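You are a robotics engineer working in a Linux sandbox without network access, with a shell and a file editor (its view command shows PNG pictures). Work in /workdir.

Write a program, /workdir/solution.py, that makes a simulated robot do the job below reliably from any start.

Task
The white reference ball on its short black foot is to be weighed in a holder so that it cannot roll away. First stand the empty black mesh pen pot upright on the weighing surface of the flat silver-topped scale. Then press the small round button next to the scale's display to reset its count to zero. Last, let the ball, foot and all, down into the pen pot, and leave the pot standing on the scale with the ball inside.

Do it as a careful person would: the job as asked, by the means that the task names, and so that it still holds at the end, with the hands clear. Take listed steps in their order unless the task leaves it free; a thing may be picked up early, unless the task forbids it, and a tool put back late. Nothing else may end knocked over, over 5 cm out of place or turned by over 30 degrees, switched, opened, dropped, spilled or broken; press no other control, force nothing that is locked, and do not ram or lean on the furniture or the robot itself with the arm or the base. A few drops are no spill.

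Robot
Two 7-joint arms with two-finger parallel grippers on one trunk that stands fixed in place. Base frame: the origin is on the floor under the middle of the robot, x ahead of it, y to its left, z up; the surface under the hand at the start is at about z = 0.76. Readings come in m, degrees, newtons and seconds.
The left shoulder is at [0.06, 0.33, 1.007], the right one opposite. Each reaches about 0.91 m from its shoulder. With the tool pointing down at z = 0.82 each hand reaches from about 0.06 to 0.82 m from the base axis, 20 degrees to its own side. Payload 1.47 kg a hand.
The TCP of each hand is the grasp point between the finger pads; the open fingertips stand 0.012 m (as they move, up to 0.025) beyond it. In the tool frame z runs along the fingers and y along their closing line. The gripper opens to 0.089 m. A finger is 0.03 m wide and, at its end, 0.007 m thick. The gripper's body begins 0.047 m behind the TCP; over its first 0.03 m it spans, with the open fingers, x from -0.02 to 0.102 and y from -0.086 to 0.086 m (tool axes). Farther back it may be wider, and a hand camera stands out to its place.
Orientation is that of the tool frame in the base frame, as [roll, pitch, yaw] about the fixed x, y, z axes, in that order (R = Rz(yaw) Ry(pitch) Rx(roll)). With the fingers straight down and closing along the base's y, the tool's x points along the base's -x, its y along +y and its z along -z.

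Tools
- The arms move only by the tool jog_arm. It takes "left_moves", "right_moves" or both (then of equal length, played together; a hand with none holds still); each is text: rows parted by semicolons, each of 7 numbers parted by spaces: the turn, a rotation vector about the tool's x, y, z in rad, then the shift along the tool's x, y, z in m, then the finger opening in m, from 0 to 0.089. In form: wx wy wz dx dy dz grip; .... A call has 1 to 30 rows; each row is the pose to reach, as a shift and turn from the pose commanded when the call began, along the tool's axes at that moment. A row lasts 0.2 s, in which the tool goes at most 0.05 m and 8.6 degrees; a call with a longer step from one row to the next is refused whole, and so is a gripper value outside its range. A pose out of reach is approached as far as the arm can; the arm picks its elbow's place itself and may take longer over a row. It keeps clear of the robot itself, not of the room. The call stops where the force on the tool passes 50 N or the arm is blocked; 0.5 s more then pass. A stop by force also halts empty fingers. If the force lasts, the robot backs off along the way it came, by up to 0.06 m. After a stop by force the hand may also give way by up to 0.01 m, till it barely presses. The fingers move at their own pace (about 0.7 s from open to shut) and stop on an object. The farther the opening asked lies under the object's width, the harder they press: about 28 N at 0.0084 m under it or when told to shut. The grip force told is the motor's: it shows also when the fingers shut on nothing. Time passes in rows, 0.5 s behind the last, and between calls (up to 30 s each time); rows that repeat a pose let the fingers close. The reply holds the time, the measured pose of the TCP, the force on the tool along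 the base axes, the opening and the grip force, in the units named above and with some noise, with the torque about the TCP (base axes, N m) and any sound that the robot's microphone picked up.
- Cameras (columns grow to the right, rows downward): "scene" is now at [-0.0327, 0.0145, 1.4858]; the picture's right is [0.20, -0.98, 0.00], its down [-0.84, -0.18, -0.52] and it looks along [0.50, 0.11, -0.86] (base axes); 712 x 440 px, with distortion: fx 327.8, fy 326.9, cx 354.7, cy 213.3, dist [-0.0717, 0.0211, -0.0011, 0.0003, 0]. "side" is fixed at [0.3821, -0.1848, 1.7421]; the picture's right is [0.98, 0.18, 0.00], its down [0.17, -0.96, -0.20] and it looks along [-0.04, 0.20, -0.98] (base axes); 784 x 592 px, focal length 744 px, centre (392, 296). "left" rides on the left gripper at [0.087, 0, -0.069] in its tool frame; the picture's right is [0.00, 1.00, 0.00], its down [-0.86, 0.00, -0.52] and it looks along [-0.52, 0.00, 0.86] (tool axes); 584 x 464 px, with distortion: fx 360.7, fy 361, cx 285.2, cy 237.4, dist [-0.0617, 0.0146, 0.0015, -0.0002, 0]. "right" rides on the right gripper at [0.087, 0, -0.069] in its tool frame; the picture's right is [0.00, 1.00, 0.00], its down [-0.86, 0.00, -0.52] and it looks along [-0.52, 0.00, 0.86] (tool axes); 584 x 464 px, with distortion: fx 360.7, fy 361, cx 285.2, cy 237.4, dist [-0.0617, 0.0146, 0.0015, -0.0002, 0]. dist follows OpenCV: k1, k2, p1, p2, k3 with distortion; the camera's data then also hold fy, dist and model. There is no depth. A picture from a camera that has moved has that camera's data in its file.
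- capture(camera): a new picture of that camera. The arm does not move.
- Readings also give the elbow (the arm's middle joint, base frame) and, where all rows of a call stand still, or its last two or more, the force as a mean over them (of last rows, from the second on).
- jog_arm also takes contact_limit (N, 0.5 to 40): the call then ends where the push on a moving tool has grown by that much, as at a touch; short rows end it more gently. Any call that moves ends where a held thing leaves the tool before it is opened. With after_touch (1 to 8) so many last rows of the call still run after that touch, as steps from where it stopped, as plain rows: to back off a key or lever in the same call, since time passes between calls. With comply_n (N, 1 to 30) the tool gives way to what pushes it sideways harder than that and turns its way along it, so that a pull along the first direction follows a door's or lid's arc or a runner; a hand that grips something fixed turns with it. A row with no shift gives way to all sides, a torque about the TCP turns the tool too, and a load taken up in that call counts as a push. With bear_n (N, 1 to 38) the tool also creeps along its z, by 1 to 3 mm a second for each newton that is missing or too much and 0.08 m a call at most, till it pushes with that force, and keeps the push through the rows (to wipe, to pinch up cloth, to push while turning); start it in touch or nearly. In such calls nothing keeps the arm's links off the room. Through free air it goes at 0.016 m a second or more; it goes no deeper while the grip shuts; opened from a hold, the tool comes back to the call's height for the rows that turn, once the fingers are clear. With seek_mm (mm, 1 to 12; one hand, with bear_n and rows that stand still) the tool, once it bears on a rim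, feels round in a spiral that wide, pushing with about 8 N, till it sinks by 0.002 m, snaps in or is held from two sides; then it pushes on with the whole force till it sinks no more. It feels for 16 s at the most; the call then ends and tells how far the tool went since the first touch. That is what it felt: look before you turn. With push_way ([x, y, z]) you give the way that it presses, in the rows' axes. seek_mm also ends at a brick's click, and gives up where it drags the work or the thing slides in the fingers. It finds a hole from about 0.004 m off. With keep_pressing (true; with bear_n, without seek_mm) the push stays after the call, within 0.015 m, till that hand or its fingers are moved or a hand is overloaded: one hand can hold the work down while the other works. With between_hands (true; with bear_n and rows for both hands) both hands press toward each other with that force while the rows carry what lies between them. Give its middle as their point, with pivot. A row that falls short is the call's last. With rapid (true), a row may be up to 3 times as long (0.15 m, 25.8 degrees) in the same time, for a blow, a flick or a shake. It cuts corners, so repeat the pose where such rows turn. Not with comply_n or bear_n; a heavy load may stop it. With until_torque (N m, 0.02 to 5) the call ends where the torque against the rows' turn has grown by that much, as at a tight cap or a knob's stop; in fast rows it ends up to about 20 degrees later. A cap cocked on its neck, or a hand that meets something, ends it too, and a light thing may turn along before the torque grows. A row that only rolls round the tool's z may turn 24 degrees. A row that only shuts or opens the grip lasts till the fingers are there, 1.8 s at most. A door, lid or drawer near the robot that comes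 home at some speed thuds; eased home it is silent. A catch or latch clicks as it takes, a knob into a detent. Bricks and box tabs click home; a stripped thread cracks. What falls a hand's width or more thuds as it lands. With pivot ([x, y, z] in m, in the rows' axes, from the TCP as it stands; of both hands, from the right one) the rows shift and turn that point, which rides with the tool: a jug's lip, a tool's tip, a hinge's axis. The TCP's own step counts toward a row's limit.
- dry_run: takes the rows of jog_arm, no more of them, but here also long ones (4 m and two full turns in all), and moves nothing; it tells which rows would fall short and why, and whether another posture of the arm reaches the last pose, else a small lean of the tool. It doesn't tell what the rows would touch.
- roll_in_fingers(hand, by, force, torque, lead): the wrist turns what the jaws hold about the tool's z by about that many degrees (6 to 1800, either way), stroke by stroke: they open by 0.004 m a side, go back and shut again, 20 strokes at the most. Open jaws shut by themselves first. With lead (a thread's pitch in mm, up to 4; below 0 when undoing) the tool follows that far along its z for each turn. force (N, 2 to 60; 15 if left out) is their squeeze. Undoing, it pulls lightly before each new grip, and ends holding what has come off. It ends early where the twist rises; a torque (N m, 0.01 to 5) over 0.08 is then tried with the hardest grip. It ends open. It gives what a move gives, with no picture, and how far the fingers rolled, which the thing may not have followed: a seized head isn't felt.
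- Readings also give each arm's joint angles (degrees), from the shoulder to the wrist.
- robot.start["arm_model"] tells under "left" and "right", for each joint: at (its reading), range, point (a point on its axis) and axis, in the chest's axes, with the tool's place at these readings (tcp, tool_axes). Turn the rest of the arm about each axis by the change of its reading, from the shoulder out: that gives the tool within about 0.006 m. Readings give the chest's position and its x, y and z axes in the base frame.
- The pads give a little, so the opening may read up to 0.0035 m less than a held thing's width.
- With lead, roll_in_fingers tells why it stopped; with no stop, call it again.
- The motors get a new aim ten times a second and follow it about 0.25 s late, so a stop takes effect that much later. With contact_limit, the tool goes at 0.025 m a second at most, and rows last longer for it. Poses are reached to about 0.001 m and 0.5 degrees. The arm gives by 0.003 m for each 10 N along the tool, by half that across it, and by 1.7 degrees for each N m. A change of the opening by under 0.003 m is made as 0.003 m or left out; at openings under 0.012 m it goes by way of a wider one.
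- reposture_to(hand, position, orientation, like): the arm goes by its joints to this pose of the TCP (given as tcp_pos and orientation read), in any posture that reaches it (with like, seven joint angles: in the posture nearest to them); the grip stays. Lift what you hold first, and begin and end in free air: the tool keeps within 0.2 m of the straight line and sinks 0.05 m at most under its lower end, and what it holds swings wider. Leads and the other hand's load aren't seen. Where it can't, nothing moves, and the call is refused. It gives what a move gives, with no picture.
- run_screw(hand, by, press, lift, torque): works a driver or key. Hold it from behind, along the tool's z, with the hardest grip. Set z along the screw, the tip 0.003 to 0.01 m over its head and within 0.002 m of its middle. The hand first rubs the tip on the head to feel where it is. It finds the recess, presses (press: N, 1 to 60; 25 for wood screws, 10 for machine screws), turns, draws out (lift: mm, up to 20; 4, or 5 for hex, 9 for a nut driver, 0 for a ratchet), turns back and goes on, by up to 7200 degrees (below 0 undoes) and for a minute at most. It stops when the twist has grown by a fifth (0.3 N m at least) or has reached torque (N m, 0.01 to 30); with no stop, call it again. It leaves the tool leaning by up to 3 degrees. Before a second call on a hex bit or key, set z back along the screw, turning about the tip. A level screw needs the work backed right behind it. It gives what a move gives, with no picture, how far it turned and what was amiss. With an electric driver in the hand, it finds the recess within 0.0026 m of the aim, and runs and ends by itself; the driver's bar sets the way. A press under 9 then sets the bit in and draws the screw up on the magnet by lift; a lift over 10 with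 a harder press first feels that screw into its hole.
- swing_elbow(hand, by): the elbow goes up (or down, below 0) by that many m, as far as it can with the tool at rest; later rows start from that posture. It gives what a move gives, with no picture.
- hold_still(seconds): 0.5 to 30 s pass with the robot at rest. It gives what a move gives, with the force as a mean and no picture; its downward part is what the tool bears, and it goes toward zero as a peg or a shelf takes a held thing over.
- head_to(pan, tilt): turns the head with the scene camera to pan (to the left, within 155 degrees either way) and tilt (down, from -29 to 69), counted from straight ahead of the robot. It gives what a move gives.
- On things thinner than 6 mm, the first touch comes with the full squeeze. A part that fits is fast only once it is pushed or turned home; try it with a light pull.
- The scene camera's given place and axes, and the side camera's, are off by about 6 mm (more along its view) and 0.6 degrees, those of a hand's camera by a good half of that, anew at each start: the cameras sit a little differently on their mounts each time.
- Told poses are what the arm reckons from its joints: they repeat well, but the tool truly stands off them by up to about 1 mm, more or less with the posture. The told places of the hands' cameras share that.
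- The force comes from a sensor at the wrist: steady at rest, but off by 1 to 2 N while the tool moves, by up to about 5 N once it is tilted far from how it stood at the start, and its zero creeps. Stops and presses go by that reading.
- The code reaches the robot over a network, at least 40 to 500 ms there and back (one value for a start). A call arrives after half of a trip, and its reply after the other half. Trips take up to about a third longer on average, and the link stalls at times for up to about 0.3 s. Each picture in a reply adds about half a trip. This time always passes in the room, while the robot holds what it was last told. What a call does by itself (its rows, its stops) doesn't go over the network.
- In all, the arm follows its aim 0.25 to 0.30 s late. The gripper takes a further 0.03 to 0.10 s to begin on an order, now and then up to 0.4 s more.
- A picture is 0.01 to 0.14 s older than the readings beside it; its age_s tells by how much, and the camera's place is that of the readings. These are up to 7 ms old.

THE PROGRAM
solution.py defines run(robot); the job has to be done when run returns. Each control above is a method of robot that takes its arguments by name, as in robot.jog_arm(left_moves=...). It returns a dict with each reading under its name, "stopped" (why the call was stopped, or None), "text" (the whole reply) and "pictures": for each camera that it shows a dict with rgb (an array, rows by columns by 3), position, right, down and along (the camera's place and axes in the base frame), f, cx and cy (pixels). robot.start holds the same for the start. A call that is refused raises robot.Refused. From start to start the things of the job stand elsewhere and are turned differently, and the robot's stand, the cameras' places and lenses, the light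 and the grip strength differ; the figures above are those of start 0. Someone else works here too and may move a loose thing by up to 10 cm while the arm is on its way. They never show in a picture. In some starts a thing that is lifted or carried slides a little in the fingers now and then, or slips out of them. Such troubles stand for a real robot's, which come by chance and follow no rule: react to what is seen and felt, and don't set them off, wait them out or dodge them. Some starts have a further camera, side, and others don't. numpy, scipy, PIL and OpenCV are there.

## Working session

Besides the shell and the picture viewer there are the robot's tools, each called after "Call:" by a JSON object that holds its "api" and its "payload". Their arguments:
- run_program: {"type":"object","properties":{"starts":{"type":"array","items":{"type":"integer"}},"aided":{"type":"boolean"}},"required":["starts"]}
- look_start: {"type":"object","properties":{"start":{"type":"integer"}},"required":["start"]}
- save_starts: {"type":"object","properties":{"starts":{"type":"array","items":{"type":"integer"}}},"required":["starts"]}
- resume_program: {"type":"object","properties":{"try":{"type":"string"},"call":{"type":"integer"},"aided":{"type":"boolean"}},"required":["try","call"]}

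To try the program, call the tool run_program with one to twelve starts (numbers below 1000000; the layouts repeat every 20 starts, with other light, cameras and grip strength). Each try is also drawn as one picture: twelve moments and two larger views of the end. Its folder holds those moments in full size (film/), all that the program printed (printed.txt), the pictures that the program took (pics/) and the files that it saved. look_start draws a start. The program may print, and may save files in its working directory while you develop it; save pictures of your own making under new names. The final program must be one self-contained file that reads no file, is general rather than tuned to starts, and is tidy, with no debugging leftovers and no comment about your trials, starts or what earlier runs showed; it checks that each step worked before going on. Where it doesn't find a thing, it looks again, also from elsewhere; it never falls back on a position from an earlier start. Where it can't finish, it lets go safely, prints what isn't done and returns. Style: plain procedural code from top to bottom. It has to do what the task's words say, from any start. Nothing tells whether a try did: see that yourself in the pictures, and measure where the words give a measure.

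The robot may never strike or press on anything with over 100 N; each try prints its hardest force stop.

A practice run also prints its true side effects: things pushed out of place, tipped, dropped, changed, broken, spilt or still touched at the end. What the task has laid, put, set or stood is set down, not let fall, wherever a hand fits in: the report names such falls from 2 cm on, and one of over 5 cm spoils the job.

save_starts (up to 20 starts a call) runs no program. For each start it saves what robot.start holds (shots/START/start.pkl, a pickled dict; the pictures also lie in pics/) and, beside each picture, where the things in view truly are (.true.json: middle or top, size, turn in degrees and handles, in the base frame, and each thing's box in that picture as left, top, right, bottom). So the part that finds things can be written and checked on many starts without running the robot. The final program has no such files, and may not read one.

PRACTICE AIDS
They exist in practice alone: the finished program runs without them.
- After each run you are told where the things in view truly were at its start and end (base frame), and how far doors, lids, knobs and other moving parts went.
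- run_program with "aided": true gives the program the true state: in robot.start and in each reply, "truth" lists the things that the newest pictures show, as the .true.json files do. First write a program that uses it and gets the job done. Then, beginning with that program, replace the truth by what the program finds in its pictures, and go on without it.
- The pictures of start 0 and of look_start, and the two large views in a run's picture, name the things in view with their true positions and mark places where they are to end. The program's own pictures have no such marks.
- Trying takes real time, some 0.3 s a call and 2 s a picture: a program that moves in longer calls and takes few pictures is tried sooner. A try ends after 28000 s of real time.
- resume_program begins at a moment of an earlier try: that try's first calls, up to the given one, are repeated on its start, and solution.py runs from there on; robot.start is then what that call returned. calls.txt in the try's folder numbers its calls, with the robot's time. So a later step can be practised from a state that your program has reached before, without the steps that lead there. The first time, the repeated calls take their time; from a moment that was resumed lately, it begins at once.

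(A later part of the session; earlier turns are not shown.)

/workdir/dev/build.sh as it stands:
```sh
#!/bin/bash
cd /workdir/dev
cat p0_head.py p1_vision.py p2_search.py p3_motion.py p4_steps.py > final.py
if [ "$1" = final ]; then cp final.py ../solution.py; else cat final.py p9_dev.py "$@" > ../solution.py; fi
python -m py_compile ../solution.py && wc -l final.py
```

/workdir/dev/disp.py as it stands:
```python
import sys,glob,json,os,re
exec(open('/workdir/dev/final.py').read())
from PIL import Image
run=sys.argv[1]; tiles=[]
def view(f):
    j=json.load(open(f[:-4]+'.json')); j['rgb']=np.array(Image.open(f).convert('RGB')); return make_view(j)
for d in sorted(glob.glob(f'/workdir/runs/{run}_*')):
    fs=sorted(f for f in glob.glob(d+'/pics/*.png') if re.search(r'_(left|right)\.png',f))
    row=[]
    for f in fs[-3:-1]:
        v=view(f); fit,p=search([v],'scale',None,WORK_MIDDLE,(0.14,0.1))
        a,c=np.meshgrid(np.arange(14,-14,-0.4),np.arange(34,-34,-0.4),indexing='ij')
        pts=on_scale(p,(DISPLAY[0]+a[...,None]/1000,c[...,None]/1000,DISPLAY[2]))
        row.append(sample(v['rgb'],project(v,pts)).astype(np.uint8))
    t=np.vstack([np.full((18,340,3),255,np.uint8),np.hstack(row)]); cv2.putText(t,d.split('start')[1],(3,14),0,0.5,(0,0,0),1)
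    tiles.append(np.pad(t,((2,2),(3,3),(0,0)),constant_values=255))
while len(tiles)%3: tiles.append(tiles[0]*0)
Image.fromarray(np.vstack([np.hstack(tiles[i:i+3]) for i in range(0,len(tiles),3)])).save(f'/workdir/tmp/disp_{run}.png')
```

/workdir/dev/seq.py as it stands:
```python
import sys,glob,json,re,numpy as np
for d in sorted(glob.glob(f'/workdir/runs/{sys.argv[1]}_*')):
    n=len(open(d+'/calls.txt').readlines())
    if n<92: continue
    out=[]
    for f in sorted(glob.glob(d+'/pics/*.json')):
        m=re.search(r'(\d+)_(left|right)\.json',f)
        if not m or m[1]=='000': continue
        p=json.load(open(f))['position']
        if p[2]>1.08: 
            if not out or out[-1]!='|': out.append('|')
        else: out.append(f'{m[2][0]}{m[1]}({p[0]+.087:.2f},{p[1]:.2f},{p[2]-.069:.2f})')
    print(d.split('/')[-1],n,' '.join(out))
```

Call:
{"api": "run_program", "payload": {"starts": [390006,811514,1217,64,3001,3009,3012,3018], "aided": true}}

```text
start 390006: the program ran to its end; ended at 249 s after 156 calls; force stops 0; side effects: none; picture: runs/032_start390006/film.png
truly, at the start (base frame, m): pen pot middle [0.353, -0.245, 0.809], turned -139.0 degrees; bench scale pan top [0.488, -0.05, 0.778], turned -90.0 degrees; bench scale tare button middle [0.384, -0.105, 0.779], slid to -0.0 (shut 0.0, open 0.002); reference sphere middle [0.454, 0.208, 0.789], turned -112.0 degrees; bench scale middle [0.47, -0.05, 0.769], turned -90.0 degrees; broken bronze impeller middle [0.645, -0.28, 0.774], turned -90.0 degrees; cast bracket middle [0.65, -0.175, 0.785], turned -70.0 degrees; nylon gear middle [0.65, -0.38, 0.773], turned -90.0 degrees; target plate middle [0.71, 0.0, 0.764], turned -90.0 degrees
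truly, at the end (base frame, m): pen pot middle [0.489, -0.046, 0.827], turned -140.0 degrees; bench scale pan top [0.488, -0.05, 0.778], turned -90.0 degrees; bench scale tare button middle [0.384, -0.105, 0.779], slid to -0.0 (shut 0.0, open 0.002); reference sphere middle [0.49, -0.046, 0.811], turned 154.0 degrees; bench scale middle [0.47, -0.05, 0.769], turned -90.0 degrees; cast bracket middle [0.65, -0.175, 0.785], turned -70.0 degrees; broken bronze impeller middle [0.645, -0.28, 0.774], turned -90.0 degrees
truly, parts that move: bench scale tare button slides from 0 (shut) to 2 (open) mm: -0 at the start, -0 to 1.5 on the way, -0 at the end; scan button slides from 0 (shut) to 3 (open) mm: -0 at the start, -0 to -0 on the way, -0 at the end
Done: the pot stands on the zeroed scale with the ball inside.

start 811514: the program ran to its end; ended at 171 s after 105 calls; force stops 0; side effects: none; picture: runs/032_start811514/film.png
truly, at the start (base frame, m): pen pot middle [0.414, -0.241, 0.809], turned -64.0 degrees; bench scale pan top [0.538, 0.0, 0.778], turned -90.0 degrees; bench scale tare button middle [0.434, -0.055, 0.779], slid to -0.0 (shut 0.0, open 0.002); reference sphere middle [0.376, 0.167, 0.789], turned -56.0 degrees; bench scale middle [0.52, 0.0, 0.769], turned -90.0 degrees
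truly, at the end (base frame, m): pen pot middle [0.541, -0.008, 0.827], turned -64.0 degrees; bench scale pan top [0.538, 0.0, 0.778], turned -90.0 degrees; bench scale tare button middle [0.434, -0.055, 0.779], slid to -0.0 (shut 0.0, open 0.002); reference sphere middle [0.544, -0.007, 0.811], turned -55.0 degrees; bench scale middle [0.52, 0.0, 0.769], turned -90.0 degrees
truly, parts that move: bench scale tare button slides from 0 (shut) to 2 (open) mm: -0 at the start, -0 to 1.7 on the way, -0 at the end; scan button slides from 0 (shut) to 3 (open) mm: -0 at the start, -0 to -0 on the way, -0 at the end
Done: the pot stands on the zeroed scale with the ball inside.

start 1217: the program ran to its end; ended at 123 s after 83 calls; force stops 0; side effects: none; picture: runs/032_start1217/film.png
truly, at the start (base frame, m): pen pot middle [0.432, -0.157, 0.809], turned -44.0 degrees; bench scale pan top [0.488, 0.0, 0.778], turned -90.0 degrees; bench scale tare button middle [0.384, -0.055, 0.779], slid to -0.0 (shut 0.0, open 0.002); reference sphere middle [0.433, 0.27, 0.789], turned 39.0 degrees; bench scale middle [0.47, 0.0, 0.769], turned -90.0 degrees
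truly, at the end (base frame, m): pen pot middle [0.489, -0.002, 0.827], turned -44.0 degrees; bench scale pan top [0.488, 0.0, 0.778], turned -90.0 degrees; bench scale tare button middle [0.384, -0.055, 0.779], slid to -0.0 (shut 0.0, open 0.002); reference sphere middle [0.488, -0.003, 0.811], turned 31.0 degrees; bench scale middle [0.47, 0.0, 0.769], turned -90.0 degrees; broken bronze impeller middle [0.645, -0.23, 0.774], turned -90.0 degrees; cast bracket middle [0.65, -0.125, 0.785], turned -70.0 degrees
truly, parts that move: bench scale tare button slides from 0 (shut) to 2 (open) mm: -0 at the start, -0 to 1.5 on the way, -0 at the end; scan button slides from 0 (shut) to 3 (open) mm: -0 at the start, -0 to -0 on the way, -0 at the end
Done: the pot stands on the zeroed scale with the ball inside.

start 64: the program ran to its end; ended at 119 s after 83 calls; force stops 0; side effects: none; picture: runs/032_start64/film.png
truly, at the start (base frame, m): pen pot middle [0.417, -0.345, 0.809], turned 142.0 degrees; bench scale pan top [0.538, 0.0, 0.778], turned -90.0 degrees; bench scale tare button middle [0.434, -0.055, 0.779], slid to -0.0 (shut 0.0, open 0.002); reference sphere middle [0.403, 0.232, 0.789], turned -166.0 degrees; bench scale middle [0.52, 0.0, 0.769], turned -90.0 degrees
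truly, at the end (base frame, m): pen pot middle [0.538, 0.0, 0.827], turned 142.0 degrees; bench scale pan top [0.538, 0.0, 0.778], turned -90.0 degrees; bench scale tare button middle [0.434, -0.055, 0.779], slid to -0.0 (shut 0.0, open 0.002); reference sphere middle [0.537, 0.002, 0.811], turned -169.0 degrees; bench scale middle [0.52, 0.0, 0.769], turned -90.0 degrees
truly, parts that move: bench scale tare button slides from 0 (shut) to 2 (open) mm: -0 at the start, -0 to 1.5 on the way, -0 at the end; scan button slides from 0 (shut) to 3 (open) mm: -0 at the start, -0 to -0 on the way, -0 at the end
Done: the pot stands on the zeroed scale with the ball inside.

start 3001: the program ran to its end; ended at 179 s after 101 calls; force stops 0; side effects: none; picture: runs/032_start3001/film.png
truly, at the start (base frame, m): pen pot middle [0.493, -0.311, 0.809], turned 174.0 degrees; bench scale pan top [0.488, -0.05, 0.778], turned -90.0 degrees; bench scale tare button middle [0.384, -0.105, 0.779], slid to -0.0 (shut 0.0, open 0.002); reference sphere middle [0.462, 0.14, 0.789], turned -124.0 degrees; bench scale middle [0.47, -0.05, 0.769], turned -90.0 degrees; target plate middle [0.71, 0.0, 0.764], turned -90.0 degrees
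truly, at the end (base frame, m): pen pot middle [0.485, -0.048, 0.827], turned 174.0 degrees; bench scale pan top [0.488, -0.05, 0.778], turned -90.0 degrees; bench scale tare button middle [0.384, -0.105, 0.779], slid to -0.0 (shut 0.0, open 0.002); reference sphere middle [0.485, -0.049, 0.811], turned -121.0 degrees; bench scale middle [0.47, -0.05, 0.769], turned -90.0 degrees; cast bracket middle [0.65, -0.175, 0.785], turned -70.0 degrees; broken bronze impeller middle [0.645, -0.28, 0.774], turned -90.0 degrees
truly, parts that move: bench scale tare button slides from 0 (shut) to 2 (open) mm: -0 at the start, -0 to 1.5 on the way, -0 at the end; scan button slides from 0 (shut) to 3 (open) mm: -0 at the start, -0 to -0 on the way, -0 at the end
Done: the pot stands on the zeroed scale with the ball inside.

start 3009: the program ran to its end; ended at 185 s after 100 calls; force stops 0; side effects: none; picture: runs/032_start3009/film.png
truly, at the start (base frame, m): pen pot middle [0.463, -0.272, 0.809], turned -91.0 degrees; bench scale pan top [0.488, 0.0, 0.778], turned -90.0 degrees; bench scale tare button middle [0.384, -0.055, 0.779], slid to -0.0 (shut 0.0, open 0.002); reference sphere middle [0.322, 0.168, 0.789], turned -100.0 degrees; bench scale middle [0.47, 0.0, 0.769], turned -90.0 degrees
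truly, at the end (base frame, m): pen pot middle [0.493, -0.001, 0.827], turned -92.0 degrees; bench scale pan top [0.488, 0.0, 0.778], turned -90.0 degrees; bench scale tare button middle [0.384, -0.055, 0.779], slid to -0.0 (shut 0.0, open 0.002); reference sphere middle [0.494, -0.001, 0.811], turned -103.0 degrees; bench scale middle [0.47, 0.0, 0.769], turned -90.0 degrees; broken bronze impeller middle [0.645, -0.23, 0.774], turned -90.0 degrees; cast bracket middle [0.65, -0.125, 0.785], turned -70.0 degrees
truly, parts that move: bench scale tare button slides from 0 (shut) to 2 (open) mm: -0 at the start, -0 to 1.5 on the way, -0 at the end; scan button slides from 0 (shut) to 3 (open) mm: -0 at the start, -0 to -0 on the way, -0 at the end
Done: the pot stands on the zeroed scale with the ball inside.

start 3012: the program ran to its end; ended at 185 s after 110 calls; force stops 0; side effects: none; picture: runs/032_start3012/film.png
truly, at the start (base frame, m): pen pot middle [0.57, -0.342, 0.809], turned -164.0 degrees; bench scale pan top [0.588, 0.0, 0.778], turned -90.0 degrees; bench scale tare button middle [0.484, -0.055, 0.779], slid to -0.0 (shut 0.0, open 0.002); reference sphere middle [0.539, 0.29, 0.789], turned 109.0 degrees; bench scale middle [0.57, 0.0, 0.769], turned -90.0 degrees
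truly, at the end (base frame, m): pen pot middle [0.588, 0.002, 0.827], turned -165.0 degrees; bench scale pan top [0.588, 0.0, 0.778], turned -90.0 degrees; bench scale tare button middle [0.484, -0.055, 0.779], slid to -0.0 (shut 0.0, open 0.002); reference sphere middle [0.589, -0.001, 0.811], turned 107.0 degrees; bench scale middle [0.57, 0.0, 0.769], turned -90.0 degrees
truly, parts that move: bench scale tare button slides from 0 (shut) to 2 (open) mm: -0 at the start, -0 to 1.4 on the way, -0 at the end; scan button slides from 0 (shut) to 3 (open) mm: -0 at the start, -0 to -0 on the way, -0 at the end
Done: the pot stands on the zeroed scale with the ball inside.

start 3018: the program ran to its end; ended at 128 s after 83 calls; force stops 0; side effects: none; picture: runs/032_start3018/film.png
truly, at the start (base frame, m): pen pot middle [0.443, -0.165, 0.809], turned 168.0 degrees; bench scale pan top [0.588, 0.05, 0.778], turned -90.0 degrees; bench scale tare button middle [0.484, -0.005, 0.779], slid to -0.0 (shut 0.0, open 0.002); reference sphere middle [0.544, 0.195, 0.789], turned 88.0 degrees; bench scale middle [0.57, 0.05, 0.769], turned -90.0 degrees
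truly, at the end (base frame, m): pen pot middle [0.584, 0.049, 0.827], turned 167.0 degrees; bench scale pan top [0.588, 0.05, 0.778], turned -90.0 degrees; bench scale tare button middle [0.484, -0.005, 0.779], slid to -0.0 (shut 0.0, open 0.002); reference sphere middle [0.584, 0.051, 0.811], turned 77.0 degrees; bench scale middle [0.57, 0.05, 0.769], turned -90.0 degrees
truly, parts that move: bench scale tare button slides from 0 (shut) to 2 (open) mm: -0 at the start, -0 to 1.7 on the way, -0 at the end; scan button slides from 0 (shut) to 3 (open) mm: -0 at the start, -0 to -0 on the way, -0 at the end
Done: the pot stands on the zeroed scale with the ball inside.
```

```bash
cd /workdir; for s in 390006 811514 3001 3009 3012; do echo "== $s"; grep "TRUTH\|>>> [slz][toe][awr]\|<<< grip None\|<<< depth\|FALSE\|confirm.*fit -\|<<< inspect False" runs/032_start$s/log.txt | sed -e 's/reference sphere/ball/; s/<<< depth_in_hand \(-\?0\.[0-9]\{0,4\}\).*/d\1/; s/move \(.\) \[\([^]]*\)\].* lim \([0-9None]*\).*/stop\3[\2]/; s/^ *[0-9.]* *//; s/confirm \([a-z]*\) fit \([-0-9.]*\).*/conf \1 \2/; s/TRUTH //; s/pen pot/pot/' | tr '\n' ';' | cut -c1-1500; echo; done; python dev/margins.py 032 | grep "confirm moved\|slide\|display\|ball_in\|confirm fit pot lower" | cut -c1-150
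```

```text
== 390006
>>> stand_pot;pot [0.359, -0.307, 0.809] tilt 0;conf pot -0.05;<<< grip None;>>> stand_pot;d-0.0009;pot [0.488, -0.201, 0.838] tilt 0;d-0.0014;pot [0.488, -0.047, 0.838] tilt 0;stop3[ 0.4886 -0.0465  0.8465];pot [0.489, -0.047, 0.827] tilt 0;>>> zero_scale;stop8[ 0.3848 -0.1065  0.8036];>>> lower_ball;d0.0005;ball [0.489, 0.099, 0.819] tilt 0;d-0.0009;stopNone[0.4886 0.0994 0.9549];ball [0.44, 0.152, 0.775] tilt 92;>>> lower_ball;d0.0040;stop3[0.4927 0.1121 0.8112];ball [0.49, 0.098, 0.789] tilt 0;>>> lower_ball;d-0.0004;ball [0.489, 0.1, 0.82] tilt 0;d-0.0009;ball [0.488, -0.047, 0.924] tilt 0;stop2[ 0.4881 -0.0464  0.8537];ball [0.49, -0.046, 0.811] tilt 0;

== 811514
>>> stand_pot;d-0.0014;pot [0.538, -0.154, 0.839] tilt 0;d0.0010;pot [0.54, -0.007, 0.839] tilt 0;stop3[ 0.5404 -0.0063  0.8456];pot [0.541, -0.006, 0.827] tilt 0;>>> zero_scale;stop8[ 0.4327 -0.0551  0.8035];>>> lower_ball;ball [0.376, 0.166, 0.79] tilt 1;d-0.0009;stopNone[0.5257 0.1465 0.8497];ball [0.481, 0.15, 0.789] tilt 0;>>> lower_ball;d-0.0004;ball [0.54, 0.146, 0.819] tilt 0;d-0.0009;ball [0.541, -0.009, 0.921] tilt 3;stop2[ 0.5407 -0.0075  0.8545];pot [0.541, -0.008, 0.827] tilt 0;ball [0.544, -0.007, 0.811] tilt 0;

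== 3001
>>> stand_pot;d-0.0009;pot [0.486, -0.199, 0.839] tilt 0;d-0.0004;pot [0.485, -0.048, 0.838] tilt 0;stop3[ 0.4856 -0.0482  0.8453];pot [0.485, -0.048, 0.827] tilt 0;>>> zero_scale;stop8[ 0.3854 -0.1042  0.804 ];>>> lower_ball;ball [0.542, 0.118, 0.789] tilt 0;<<< grip None;>>> lower_ball;d-0.0004;ball [0.487, 0.102, 0.82] tilt 0;d-0.0009;ball [0.486, -0.046, 0.923] tilt 0;stop2[ 0.4831 -0.0477  0.8539];ball [0.485, -0.049, 0.811] tilt 0;

== 3009
>>> stand_pot;pot [0.55, -0.279, 0.809] tilt 0;conf pot -0.01;<<< grip None;>>> stand_pot;d0.0005;pot [0.492, -0.152, 0.84] tilt 0;<<< depth_in_hand 6.938893903907228e-18;pot [0.493, -0.001, 0.84] tilt 0;stop3[ 0.4905 -0.0008  0.8459];pot [0.493, 0.0, 0.827] tilt 0;>>> zero_scale;stop8[ 0.3836 -0.0556  0.8033];>>> lower_ball;d-0.0004;ball [0.489, 0.15, 0.818] tilt 0;d-0.0014;ball [0.492, -0.001, 0.922] tilt 0;stop2[ 0.4938 -0.0003  0.8547];ball [0.494, -0.001, 0.811] tilt 0;

== 3012
>>> stand_pot;d0.0015;pot [0.586, -0.151, 0.809] tilt 0;d0.0320;stop3[ 0.5858 -0.1506  0.8587];>>> stand_pot;d0.0015;pot [0.586, -0.151, 0.839] tilt 0;d0.0010;pot [0.588, 0.002, 0.831] tilt 0;stop3[0.5878 0.0022 0.853 ];pot [0.588, 0.002, 0.827] tilt 0;>>> zero_scale;stop8[ 0.4836 -0.0557  0.8034];>>> lower_ball;d-0.0004;ball [0.587, 0.149, 0.82] tilt 0;d-0.0009;ball [0.586, 0.0, 0.924] tilt 0;stop2[0.5888 0.0016 0.8535];ball [0.589, -0.001, 0.811] tilt 0;

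ball_in_pot                                n= 10 low [0. 0. 1.] start390006 med 1.0 high [1. 1. 1.] start811514
confirm fit pot lower_ball                 n=  8 low [0.17 0.19 0.21] start3009 med 0.22 high [0.24 0.25 0.26] start3001
confirm moved ball grip                    n= 24 low [0.   0.1  0.14] start3001 med 0.64 high [1.03 1.04 2.35] start390006
confirm moved pot grip                     n= 21 low [0.2  0.2  0.22] start1217 med 0.64 high [ 1.02  6.71 44.63] start390006
confirm moved pot lower_ball               n=  8 low [1.   1.3  1.75] start390006 med 2.71 high [3.69 4.2  8.42] start3018
confirm moved scale sees_zero              n=  8 low [1.41 1.97 2.45] start64 med 3.17 high [3.81 3.89 4.21] start3009
confirm moved scale stand_pot              n= 16 low [0.   0.1  0.14] start811514 med 1.52 high [2.3  3.63 4.4 ] start390006
confirm moved scale zero_scale             n=  8 low [0.73 1.14 1.81] start390006 med 1.95 high [2.56 2.83 3.79] start811514
display_shows_zero                         n=  8 low [1. 1. 1.] start1217 med 1.0 high [1. 1. 1.] start811514
slide lower_ball                           n=  9 low [-1.5 -1.  -0.5] start390006 med -0.5 high [-0.5  0.   0. ] start64
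slide stand_pot                            n=  9 low [-0.5 -0.5 -0.5] start3009 med 0.0 high [ 0.5  2.5 30.5] start3012
```

```bash
cd /workdir/dev && ./build.sh final; md5sum ../solution.py; grep -c "_log\|pickle\|truth" ../solution.py
```

```text
906 final.py
0ba88e1f6ef02a284f845c5f2cceab34  ../solution.py
0
```

Call:
{"api": "run_program", "payload": {"starts": [7140,48261,513582,9903,270044,86425,1166,604287,35708,918449,5570,742391], "aided": false}}

```text
start 7140: the program ran to its end; ended at 146 s after 98 calls; force stops 0; side effects: none; picture: runs/033_start7140/film.png
truly, at the start (base frame, m): pen pot middle [0.507, -0.192, 0.809], turned -132.0 degrees; bench scale pan top [0.538, 0.0, 0.778], turned -90.0 degrees; bench scale tare button middle [0.434, -0.055, 0.779], slid to -0.0 (shut 0.0, open 0.002); reference sphere middle [0.382, 0.131, 0.789], turned -138.0 degrees; bench scale middle [0.52, 0.0, 0.769], turned -90.0 degrees
truly, at the end (base frame, m): pen pot middle [0.54, 0.0, 0.827], turned -132.0 degrees; bench scale pan top [0.538, 0.0, 0.778], turned -90.0 degrees; bench scale tare button middle [0.434, -0.055, 0.779], slid to -0.0 (shut 0.0, open 0.002); reference sphere middle [0.541, -0.004, 0.811], turned -150.0 degrees; bench scale middle [0.52, 0.0, 0.769], turned -90.0 degrees
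truly, parts that move: bench scale tare button slides from 0 (shut) to 2 (open) mm: -0 at the start, -0 to 1.5 on the way, -0 at the end; scan button slides from 0 (shut) to 3 (open) mm: -0 at the start, -0 to -0 on the way, -0 at the end
Done: the pot stands on the zeroed scale with the ball inside.

start 48261: the program ran to its end; ended at 170 s after 84 calls; force stops 0; side effects: none; picture: runs/033_start48261/film.png
truly, at the start (base frame, m): pen pot middle [0.493, -0.311, 0.809], turned 174.0 degrees; bench scale pan top [0.488, -0.05, 0.778], turned -90.0 degrees; bench scale tare button middle [0.384, -0.105, 0.779], slid to -0.0 (shut 0.0, open 0.002); reference sphere middle [0.462, 0.14, 0.789], turned -124.0 degrees; bench scale middle [0.47, -0.05, 0.769], turned -90.0 degrees; nylon gear middle [0.65, -0.38, 0.773], turned -90.0 degrees; broken bronze impeller middle [0.645, -0.28, 0.774], turned -90.0 degrees; cast bracket middle [0.65, -0.175, 0.785], turned -70.0 degrees; chipped flanged bush middle [0.762, -0.32, 0.78], turned -90.0 degrees; target plate middle [0.71, 0.0, 0.764], turned -90.0 degrees
truly, at the end (base frame, m): pen pot middle [0.486, -0.045, 0.827], turned 174.0 degrees; bench scale pan top [0.488, -0.05, 0.778], turned -90.0 degrees; bench scale tare button middle [0.384, -0.105, 0.779], slid to -0.0 (shut 0.0, open 0.002); reference sphere middle [0.49, -0.048, 0.811], turned -120.0 degrees; bench scale middle [0.47, -0.05, 0.769], turned -90.0 degrees; cast bracket middle [0.65, -0.175, 0.785], turned -70.0 degrees; broken bronze impeller middle [0.645, -0.28, 0.774], turned -90.0 degrees
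truly, parts that move: bench scale tare button slides from 0 (shut) to 2 (open) mm: -0 at the start, -0 to 1.5 on the way, -0 at the end; scan button slides from 0 (shut) to 3 (open) mm: -0 at the start, -0 to -0 on the way, -0 at the end
Done: the pot stands on the zeroed scale with the ball inside.

start 513582: the program ran to its end; ended at 137 s after 85 calls; force stops 0; side effects: none; picture: runs/033_start513582/film.png
truly, at the start (base frame, m): pen pot middle [0.404, -0.27, 0.809], turned -164.0 degrees; bench scale pan top [0.538, -0.05, 0.778], turned -90.0 degrees; bench scale tare button middle [0.434, -0.105, 0.779], slid to -0.0 (shut 0.0, open 0.002); reference sphere middle [0.608, 0.363, 0.789], turned 156.0 degrees; bench scale middle [0.52, -0.05, 0.769], turned -90.0 degrees; cast bracket middle [0.7, -0.175, 0.785], turned -70.0 degrees; broken bronze impeller middle [0.695, -0.28, 0.774], turned -90.0 degrees
truly, at the end (base frame, m): pen pot middle [0.542, -0.055, 0.827], turned -164.0 degrees; bench scale pan top [0.538, -0.05, 0.778], turned -90.0 degrees; bench scale tare button middle [0.434, -0.105, 0.779], slid to -0.0 (shut 0.0, open 0.002); reference sphere middle [0.543, -0.055, 0.811], turned 154.0 degrees; bench scale middle [0.52, -0.05, 0.769], turned -90.0 degrees
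truly, parts that move: bench scale tare button slides from 0 (shut) to 2 (open) mm: -0 at the start, -0 to 1.4 on the way, -0 at the end; scan button slides from 0 (shut) to 3 (open) mm: -0 at the start, -0 to -0 on the way, -0 at the end
Done: the pot stands on the zeroed scale with the ball inside.

start 9903: the program ran to its end; ended at 334 s after 186 calls; force stops 0; side effects: none; picture: runs/033_start9903/film.png
truly, at the start (base frame, m): pen pot middle [0.404, -0.389, 0.809], turned 132.0 degrees; bench scale pan top [0.538, -0.05, 0.778], turned -90.0 degrees; bench scale tare button middle [0.434, -0.105, 0.779], slid to -0.0 (shut 0.0, open 0.002); reference sphere middle [0.553, 0.321, 0.789], turned 37.0 degrees; bench scale middle [0.52, -0.05, 0.769], turned -90.0 degrees
truly, at the end (base frame, m): pen pot middle [0.539, -0.049, 0.827], turned 135.0 degrees; bench scale pan top [0.538, -0.05, 0.778], turned -90.0 degrees; bench scale tare button middle [0.434, -0.105, 0.779], slid to -0.0 (shut 0.0, open 0.002); reference sphere middle [0.539, -0.05, 0.811], turned -145.0 degrees; bench scale middle [0.52, -0.05, 0.769], turned -90.0 degrees
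truly, parts that move: bench scale tare button slides from 0 (shut) to 2 (open) mm: -0 at the start, -0 to 1.5 on the way, -0 at the end; scan button slides from 0 (shut) to 3 (open) mm: -0 at the start, -0 to -0 on the way, -0 at the end
Done: the pot stands on the zeroed scale with the ball inside.

start 270044: the program ran to its end; ended at 132 s after 87 calls; force stops 0; side effects: none; picture: runs/033_start270044/film.png
truly, at the start (base frame, m): pen pot middle [0.417, -0.345, 0.809], turned 142.0 degrees; bench scale pan top [0.538, 0.0, 0.778], turned -90.0 degrees; bench scale tare button middle [0.434, -0.055, 0.779], slid to -0.0 (shut 0.0, open 0.002); reference sphere middle [0.403, 0.232, 0.789], turned -166.0 degrees; bench scale middle [0.52, 0.0, 0.769], turned -90.0 degrees; target plate middle [0.76, 0.05, 0.764], turned -90.0 degrees; scan button middle [0.765, 0.233, 0.789], slid to -0.0 (shut 0.0, open 0.003); cast bracket middle [0.7, -0.125, 0.785], turned -70.0 degrees
truly, at the end (base frame, m): pen pot middle [0.532, 0.006, 0.827], turned 144.0 degrees; bench scale pan top [0.538, 0.0, 0.778], turned -90.0 degrees; bench scale tare button middle [0.434, -0.055, 0.779], slid to -0.0 (shut 0.0, open 0.002); reference sphere middle [0.531, 0.009, 0.811], turned -167.0 degrees; bench scale middle [0.52, 0.0, 0.769], turned -90.0 degrees
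truly, parts that move: bench scale tare button slides from 0 (shut) to 2 (open) mm: -0 at the start, -0 to 1.5 on the way, -0 at the end; scan button slides from 0 (shut) to 3 (open) mm: -0 at the start, -0 to -0 on the way, -0 at the end
Done: the pot stands on the zeroed scale with the ball inside.

start 86425: the program ran to its end; ended at 175 s after 106 calls; force stops 0; side effects: none; picture: runs/033_start86425/film.png
truly, at the start (base frame, m): pen pot middle [0.461, -0.227, 0.809], turned -150.0 degrees; bench scale pan top [0.488, 0.05, 0.778], turned -90.0 degrees; bench scale tare button middle [0.384, -0.005, 0.779], slid to -0.0 (shut 0.0, open 0.002); reference sphere middle [0.336, 0.274, 0.789], turned 15.0 degrees; bench scale middle [0.47, 0.05, 0.769], turned -90.0 degrees
truly, at the end (base frame, m): pen pot middle [0.487, 0.05, 0.827], turned -153.0 degrees; bench scale pan top [0.488, 0.05, 0.778], turned -90.0 degrees; bench scale tare button middle [0.384, -0.005, 0.779], slid to -0.0 (shut 0.0, open 0.002); reference sphere middle [0.489, 0.046, 0.811], turned 15.0 degrees; bench scale middle [0.47, 0.05, 0.769], turned -90.0 degrees; broken bronze impeller middle [0.645, -0.18, 0.774], turned -90.0 degrees; nylon gear middle [0.65, -0.28, 0.773], turned -90.0 degrees
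truly, parts that move: bench scale tare button slides from 0 (shut) to 2 (open) mm: -0 at the start, -0 to 1.5 on the way, -0 at the end; scan button slides from 0 (shut) to 3 (open) mm: -0 at the start, -0 to -0 on the way, -0 at the end
Done: the pot stands on the zeroed scale with the ball inside.

start 1166: the program ran to its end; ended at 128 s after 84 calls; force stops 0; side effects: none; picture: runs/033_start1166/film.png
truly, at the start (base frame, m): pen pot middle [0.353, -0.245, 0.809], turned -139.0 degrees; bench scale pan top [0.488, -0.05, 0.778], turned -90.0 degrees; bench scale tare button middle [0.384, -0.105, 0.779], slid to -0.0 (shut 0.0, open 0.002); reference sphere middle [0.454, 0.208, 0.789], turned -112.0 degrees; bench scale middle [0.47, -0.05, 0.769], turned -90.0 degrees; broken bronze impeller middle [0.645, -0.28, 0.774], turned -90.0 degrees; cast bracket middle [0.65, -0.175, 0.785], turned -70.0 degrees; nylon gear middle [0.65, -0.38, 0.773], turned -90.0 degrees
truly, at the end (base frame, m): pen pot middle [0.488, -0.046, 0.827], turned -139.0 degrees; bench scale pan top [0.488, -0.05, 0.778], turned -90.0 degrees; bench scale tare button middle [0.384, -0.105, 0.779], slid to -0.0 (shut 0.0, open 0.002); reference sphere middle [0.485, -0.049, 0.811], turned -110.0 degrees; bench scale middle [0.47, -0.05, 0.769], turned -90.0 degrees; cast bracket middle [0.65, -0.175, 0.785], turned -70.0 degrees; broken bronze impeller middle [0.645, -0.28, 0.774], turned -90.0 degrees
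truly, parts that move: bench scale tare button slides from 0 (shut) to 2 (open) mm: -0 at the start, -0 to 1.5 on the way, -0 at the end; scan button slides from 0 (shut) to 3 (open) mm: -0 at the start, -0 to -0 on the way, -0 at the end
Done: the pot stands on the zeroed scale with the ball inside.

start 604287: the program ran to its end; ended at 146 s after 83 calls; force stops 0; side effects: none; picture: runs/033_start604287/film.png
truly, at the start (base frame, m): pen pot middle [0.488, -0.149, 0.809], turned -144.0 degrees; bench scale pan top [0.588, 0.05, 0.778], turned -90.0 degrees; bench scale tare button middle [0.484, -0.005, 0.779], slid to -0.0 (shut 0.0, open 0.002); reference sphere middle [0.477, 0.276, 0.789], turned -114.0 degrees; bench scale middle [0.57, 0.05, 0.769], turned -90.0 degrees
truly, at the end (base frame, m): pen pot middle [0.585, 0.052, 0.827], turned -145.0 degrees; bench scale pan top [0.588, 0.05, 0.778], turned -90.0 degrees; bench scale tare button middle [0.484, -0.005, 0.779], slid to -0.0 (shut 0.0, open 0.002); reference sphere middle [0.587, 0.048, 0.811], turned -118.0 degrees; bench scale middle [0.57, 0.05, 0.769], turned -90.0 degrees
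truly, parts that move: bench scale tare button slides from 0 (shut) to 2 (open) mm: -0 at the start, -0 to 1.4 on the way, -0 at the end; scan button slides from 0 (shut) to 3 (open) mm: -0 at the start, -0 to -0 on the way, -0 at the end
Done: the pot stands on the zeroed scale with the ball inside.

start 35708: the program ran to its end; ended at 243 s after 131 calls; force stops 0; side effects: none; picture: runs/033_start35708/film.png
truly, at the start (base frame, m): pen pot middle [0.342, -0.381, 0.809], turned -133.0 degrees; bench scale pan top [0.488, -0.05, 0.778], turned -90.0 degrees; bench scale tare button middle [0.384, -0.105, 0.779], slid to -0.0 (shut 0.0, open 0.002); reference sphere middle [0.383, 0.102, 0.789], turned -61.0 degrees; bench scale middle [0.47, -0.05, 0.769], turned -90.0 degrees; nylon gear middle [0.65, -0.38, 0.773], turned -90.0 degrees; broken bronze impeller middle [0.645, -0.28, 0.774], turned -90.0 degrees
truly, at the end (base frame, m): pen pot middle [0.49, -0.047, 0.827], turned -135.0 degrees; bench scale pan top [0.488, -0.05, 0.778], turned -90.0 degrees; bench scale tare button middle [0.384, -0.105, 0.779], slid to -0.0 (shut 0.0, open 0.002); reference sphere middle [0.496, -0.047, 0.811], turned -50.0 degrees; bench scale middle [0.47, -0.05, 0.769], turned -90.0 degrees; cast bracket middle [0.65, -0.175, 0.785], turned -70.0 degrees; broken bronze impeller middle [0.645, -0.28, 0.774], turned -90.0 degrees
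truly, parts that move: bench scale tare button slides from 0 (shut) to 2 (open) mm: -0 at the start, -0 to 1.5 on the way, -0 at the end; scan button slides from 0 (shut) to 3 (open) mm: -0 at the start, -0 to -0 on the way, -0 at the end
Done: the pot stands on the zeroed scale with the ball inside.

start 918449: the program ran to its end; ended at 130 s after 81 calls; force stops 0; side effects: none; picture: runs/033_start918449/film.png
truly, at the start (base frame, m): pen pot middle [0.463, -0.272, 0.809], turned -91.0 degrees; bench scale pan top [0.488, 0.0, 0.778], turned -90.0 degrees; bench scale tare button middle [0.384, -0.055, 0.779], slid to -0.0 (shut 0.0, open 0.002); reference sphere middle [0.322, 0.168, 0.789], turned -100.0 degrees; broken bronze impeller middle [0.645, -0.23, 0.774], turned -90.0 degrees; nylon gear middle [0.65, -0.33, 0.773], turned -90.0 degrees; bench scale middle [0.47, 0.0, 0.769], turned -90.0 degrees; cast bracket middle [0.65, -0.125, 0.785], turned -70.0 degrees
truly, at the end (base frame, m): pen pot middle [0.484, 0.003, 0.827], turned -90.0 degrees; bench scale pan top [0.488, 0.0, 0.778], turned -90.0 degrees; bench scale tare button middle [0.384, -0.055, 0.779], slid to -0.0 (shut 0.0, open 0.002); reference sphere middle [0.482, 0.006, 0.811], turned -91.0 degrees; bench scale middle [0.47, 0.0, 0.769], turned -90.0 degrees; broken bronze impeller middle [0.645, -0.23, 0.774], turned -90.0 degrees; cast bracket middle [0.65, -0.125, 0.785], turned -70.0 degrees
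truly, parts that move: bench scale tare button slides from 0 (shut) to 2 (open) mm: -0 at the start, -0 to 1.5 on the way, -0 at the end; scan button slides from 0 (shut) to 3 (open) mm: -0 at the start, -0 to -0 on the way, -0 at the end
Done: the pot stands on the zeroed scale with the ball inside.

start 5570: the program ran to its end; ended at 243 s after 152 calls; force stops 0; side effects: none; picture: runs/033_start5570/film.png
truly, at the start (base frame, m): pen pot middle [0.602, -0.247, 0.809], turned -23.0 degrees; bench scale pan top [0.588, 0.0, 0.778], turned -90.0 degrees; bench scale tare button middle [0.484, -0.055, 0.779], slid to -0.0 (shut 0.0, open 0.002); reference sphere middle [0.615, 0.245, 0.789], turned -101.0 degrees; bench scale middle [0.57, 0.0, 0.769], turned -90.0 degrees
truly, at the end (base frame, m): pen pot middle [0.587, -0.003, 0.827], turned -14.0 degrees; bench scale pan top [0.588, 0.0, 0.778], turned -90.0 degrees; bench scale tare button middle [0.484, -0.055, 0.779], slid to -0.0 (shut 0.0, open 0.002); reference sphere middle [0.586, -0.001, 0.811], turned -97.0 degrees; bench scale middle [0.57, 0.0, 0.769], turned -90.0 degrees
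truly, parts that move: bench scale tare button slides from 0 (shut) to 2 (open) mm: -0 at the start, -0 to 1.4 on the way, -0 at the end; scan button slides from 0 (shut) to 3 (open) mm: -0 at the start, -0 to -0 on the way, -0 at the end
Done: the pot stands on the zeroed scale with the ball inside.

start 742391: the program ran to its end; ended at 129 s after 83 calls; force stops 0; side effects: none; picture: runs/033_start742391/film.png
truly, at the start (base frame, m): pen pot middle [0.434, -0.31, 0.809], turned -71.0 degrees; bench scale pan top [0.488, 0.0, 0.778], turned -90.0 degrees; bench scale tare button middle [0.384, -0.055, 0.779], slid to -0.0 (shut 0.0, open 0.002); reference sphere middle [0.362, 0.226, 0.789], turned -72.0 degrees; bench scale middle [0.47, 0.0, 0.769], turned -90.0 degrees
truly, at the end (base frame, m): pen pot middle [0.49, -0.006, 0.827], turned -71.0 degrees; bench scale pan top [0.488, 0.0, 0.778], turned -90.0 degrees; bench scale tare button middle [0.384, -0.055, 0.779], slid to -0.0 (shut 0.0, open 0.002); reference sphere middle [0.491, -0.002, 0.811], turned -74.0 degrees; bench scale middle [0.47, 0.0, 0.769], turned -90.0 degrees; broken bronze impeller middle [0.645, -0.23, 0.774], turned -90.0 degrees; cast bracket middle [0.65, -0.125, 0.785], turned -70.0 degrees
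truly, parts that move: bench scale tare button slides from 0 (shut) to 2 (open) mm: -0 at the start, -0 to 1.5 on the way, -0 at the end; scan button slides from 0 (shut) to 3 (open) mm: -0 at the start, -0 to -0 on the way, -0 at the end
Done: the pot stands on the zeroed scale with the ball inside.
```

```bash
cd /workdir && md5sum solution.py && wc -l solution.py && python dev/disp.py 033; python dev/seq.py 033 | head -150
```

```text
0ba88e1f6ef02a284f845c5f2cceab34  solution.py
906 solution.py
033_start35708 131 | r014(0.30,-0.43,0.96) r016(0.30,-0.34,0.96) r021(0.34,-0.38,0.92) r023(0.34,-0.38,0.89) r028(0.34,-0.38,0.83) r034(0.49,-0.20,0.86) | r047(0.45,-0.25,0.96) r049(0.45,-0.16,0.96) r054(0.49,-0.20,0.92) r056(0.49,-0.20,0.89) r061(0.49,-0.20,0.83) r065(0.49,-0.20,0.86) | r077(0.45,-0.25,0.96) r079(0.45,-0.16,0.96) r084(0.49,-0.20,0.92) r086(0.49,-0.20,0.89) r091(0.49,-0.20,0.83) r095(0.49,-0.20,0.86) | r111(0.36,-0.11,0.87) l118(0.38,0.12,0.98) | l124(0.34,0.15,0.96) l126(0.34,0.06,0.96) l130(0.38,0.10,0.89) l132(0.38,0.10,0.86) l137(0.38,0.10,0.82) l141(0.49,0.10,0.85) l145(0.49,-0.05,0.95) | l157(0.53,-0.05,0.99)
033_start5570 152 | r014(0.56,-0.29,0.96) r016(0.56,-0.20,0.96) r021(0.60,-0.25,0.92) | r029(0.56,-0.39,0.96) r031(0.56,-0.30,0.96) r036(0.60,-0.35,0.92) r038(0.60,-0.35,0.89) r044(0.60,-0.34,0.83) r050(0.59,-0.15,0.86) | r062(0.54,-0.20,0.96) r064(0.54,-0.11,0.96) r069(0.58,-0.15,0.92) r071(0.58,-0.15,0.89) r076(0.58,-0.15,0.83) r080(0.59,-0.15,0.86) | r092(0.57,-0.20,0.96) r094(0.57,-0.11,0.96) r099(0.61,-0.15,0.92) r101(0.61,-0.15,0.89) r106(0.61,-0.15,0.83) r111(0.59,-0.15,0.86) | r127(0.46,-0.06,0.87) l134(0.48,0.17,0.98) | l141(0.57,0.29,0.96) l143(0.57,0.20,0.96) l147(0.61,0.24,0.89) l149(0.61,0.24,0.85) l155(0.62,0.24,0.82) l160(0.59,0.15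,0.85) l164(0.58,-0.00,0.95) | l176(0.63,-0.00,0.99)
033_start7140 98 | r013(0.47,-0.24,0.96) r015(0.47,-0.15,0.96) r020(0.51,-0.19,0.92) r022(0.51,-0.19,0.89) r027(0.51,-0.19,0.83) r031(0.54,-0.15,0.86) | r048(0.42,-0.05,0.87) l055(0.44,0.17,0.98) | l063(0.34,0.18,0.96) l065(0.34,0.09,0.96) l070(0.38,0.13,0.89) l072(0.38,0.13,0.86) | l080(0.39,0.19,0.96) l082(0.40,0.10,0.96) l086(0.43,0.14,0.89) l089(0.43,0.14,0.86) l093(0.43,0.14,0.82) l098(0.54,0.15,0.85) l101(0.54,0.00,0.95) | l115(0.58,0.00,0.99)
033_start86425 106 | r013(0.42,-0.27,0.96) r015(0.42,-0.18,0.96) r020(0.46,-0.23,0.92) r022(0.46,-0.23,0.89) r027(0.46,-0.23,0.83) r032(0.49,-0.10,0.86) | r043(0.44,-0.14,0.96) r045(0.44,-0.06,0.96) r050(0.48,-0.10,0.92) r052(0.48,-0.10,0.89) r057(0.49,-0.10,0.83) r060(0.49,-0.10,0.86) | r076(0.36,-0.00,0.87) l083(0.38,0.22,0.98) | l090(0.30,0.32,0.96) l092(0.29,0.23,0.96) l096(0.33,0.27,0.89) l099(0.33,0.27,0.86) l103(0.34,0.27,0.82) l108(0.49,0.20,0.85) l111(0.49,0.05,0.95) | l123(0.52,0.05,0.99)
033_start9903 186 | r013(0.36,-0.43,0.96) r015(0.37,-0.34,0.96) r019(0.40,-0.39,0.92) r022(0.40,-0.39,0.89) r027(0.40,-0.39,0.83) r031(0.54,-0.20,0.86) | r048(0.41,-0.10,0.87) l055(0.44,0.12,0.98) | l062(0.51,0.37,0.96) l064(0.51,0.27,0.96) l069(0.55,0.32,0.89) l071(0.55,0.32,0.86) l077(0.55,0.32,0.82) | l090(0.46,0.37,0.96) l092(0.46,0.28,0.96) l097(0.45,0.34,0.81) l099(0.46,0.34,0.79) l105(0.47,0.34,0.75) | l119(0.55,0.30,0.96) l121(0.55,0.21,0.96) l125(0.59,0.28,0.85) l127(0.59,0.28,0.82) l133(0.59,0.28,0.79) | l151(0.50,0.15,0.96) l153(0.50,0.06,0.96) l157(0.49,0.10,0.82) l159(0.50,0.10,0.79) l165(0.51,0.10,0.75) | l179(0.50,0.15,0.96) l181(0.50,0.06,0.96) l186(0.54,0.10,0.89) l188(0.54,0.10,0.86) l193(0.54,0.10,0.82) l196(0.54,0.10,0.85) l200(0.54,-0.05,0.96) | l212(0.58,-0.05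,0.99)
```

```bash
cd /workdir && ls && ls tries 2>/dev/null | tail -5; cat dev/seq.py; cat dev/disp.py
```

```text
__pycache__
dev
pics
runs
shots
solution.py
start0
tmp
import sys,glob,json,re,numpy as np
for d in sorted(glob.glob(f'/workdir/runs/{sys.argv[1]}_*')):
    n=len(open(d+'/calls.txt').readlines())
    if n<92: continue
    out=[]
    for f in sorted(glob.glob(d+'/pics/*.json')):
        m=re.search(r'(\d+)_(left|right)\.json',f)
        if not m or m[1]=='000': continue
        p=json.load(open(f))['position']
        if p[2]>1.08: 
            if not out or out[-1]!='|': out.append('|')
        else: out.append(f'{m[2][0]}{m[1]}({p[0]+.087:.2f},{p[1]:.2f},{p[2]-.069:.2f})')
    print(d.split('/')[-1],n,' '.join(out))
import sys,glob,json,os,re
exec(open('/workdir/dev/final.py').read())
from PIL import Image
run=sys.argv[1]; tiles=[]
def view(f):
    j=json.load(open(f[:-4]+'.json')); j['rgb']=np.array(Image.open(f).convert('RGB')); return make_view(j)
for d in sorted(glob.glob(f'/workdir/runs/{run}_*')):
    fs=sorted(f for f in glob.glob(d+'/pics/*.png') if re.search(r'_(left|right)\.png',f))
    row=[]
    for f in fs[-3:-1]:
        v=view(f); fit,p=search([v],'scale',None,WORK_MIDDLE,(0.14,0.1))
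        a,c=np.meshgrid(np.arange(14,-14,-0.4),np.arange(34,-34,-0.4),indexing='ij')
        pts=on_scale(p,(DISPLAY[0]+a[...,None]/1000,c[...,None]/1000,DISPLAY[2]))
        row.append(sample(v['rgb'],project(v,pts)).astype(np.uint8))
    t=np.vstack([np.full((18,340,3),255,np.uint8),np.hstack(row)]); cv2.putText(t,d.split('start')[1],(3,14),0,0.5,(0,0,0),1)
    tiles.append(np.pad(t,((2,2),(3,3),(0,0)),constant_values=255))
while len(tiles)%3: tiles.append(tiles[0]*0)
Image.fromarray(np.vstack([np.hstack(tiles[i:i+3]) for i in range(0,len(tiles),3)])).save(f'/workdir/tmp/disp_{run}.png')
```

View /workdir/tmp/disp_033.png

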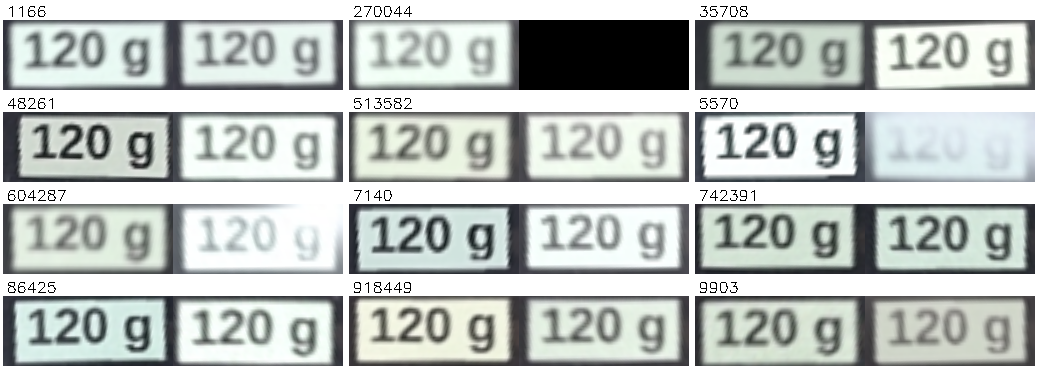

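```bash
cd /workdir && ls runs | tail -14; ls runs/033_start9903 runs/033_start9903/film; for s in 9903 5570 35708 86425 7140; do echo "== $s"; cat runs/033_start$s/printed.txt; done
```

```text
032_start64
032_start811514
033_start1166
033_start270044
033_start35708
033_start48261
033_start513582
033_start5570
033_start604287
033_start7140
033_start742391
033_start86425
033_start918449
033_start9903
runs/033_start9903:
calls.txt
film
film.png
pics
printed.txt
solution.py

runs/033_start9903/film:
00_0s.png
01_24s.png
02_41s.png
03_66s.png
04_85s.png
05_106s.png
06_139s.png
07_187s.png
08_211s.png
09_262s.png
10_295s.png
11_334s.png
== 9903
Done: the pot stands on the zeroed scale with the ball inside.
== 5570
Done: the pot stands on the zeroed scale with the ball inside.
== 35708
Done: the pot stands on the zeroed scale with the ball inside.
== 86425
Done: the pot stands on the zeroed scale with the ball inside.
== 7140
Done: the pot stands on the zeroed scale with the ball inside.
```

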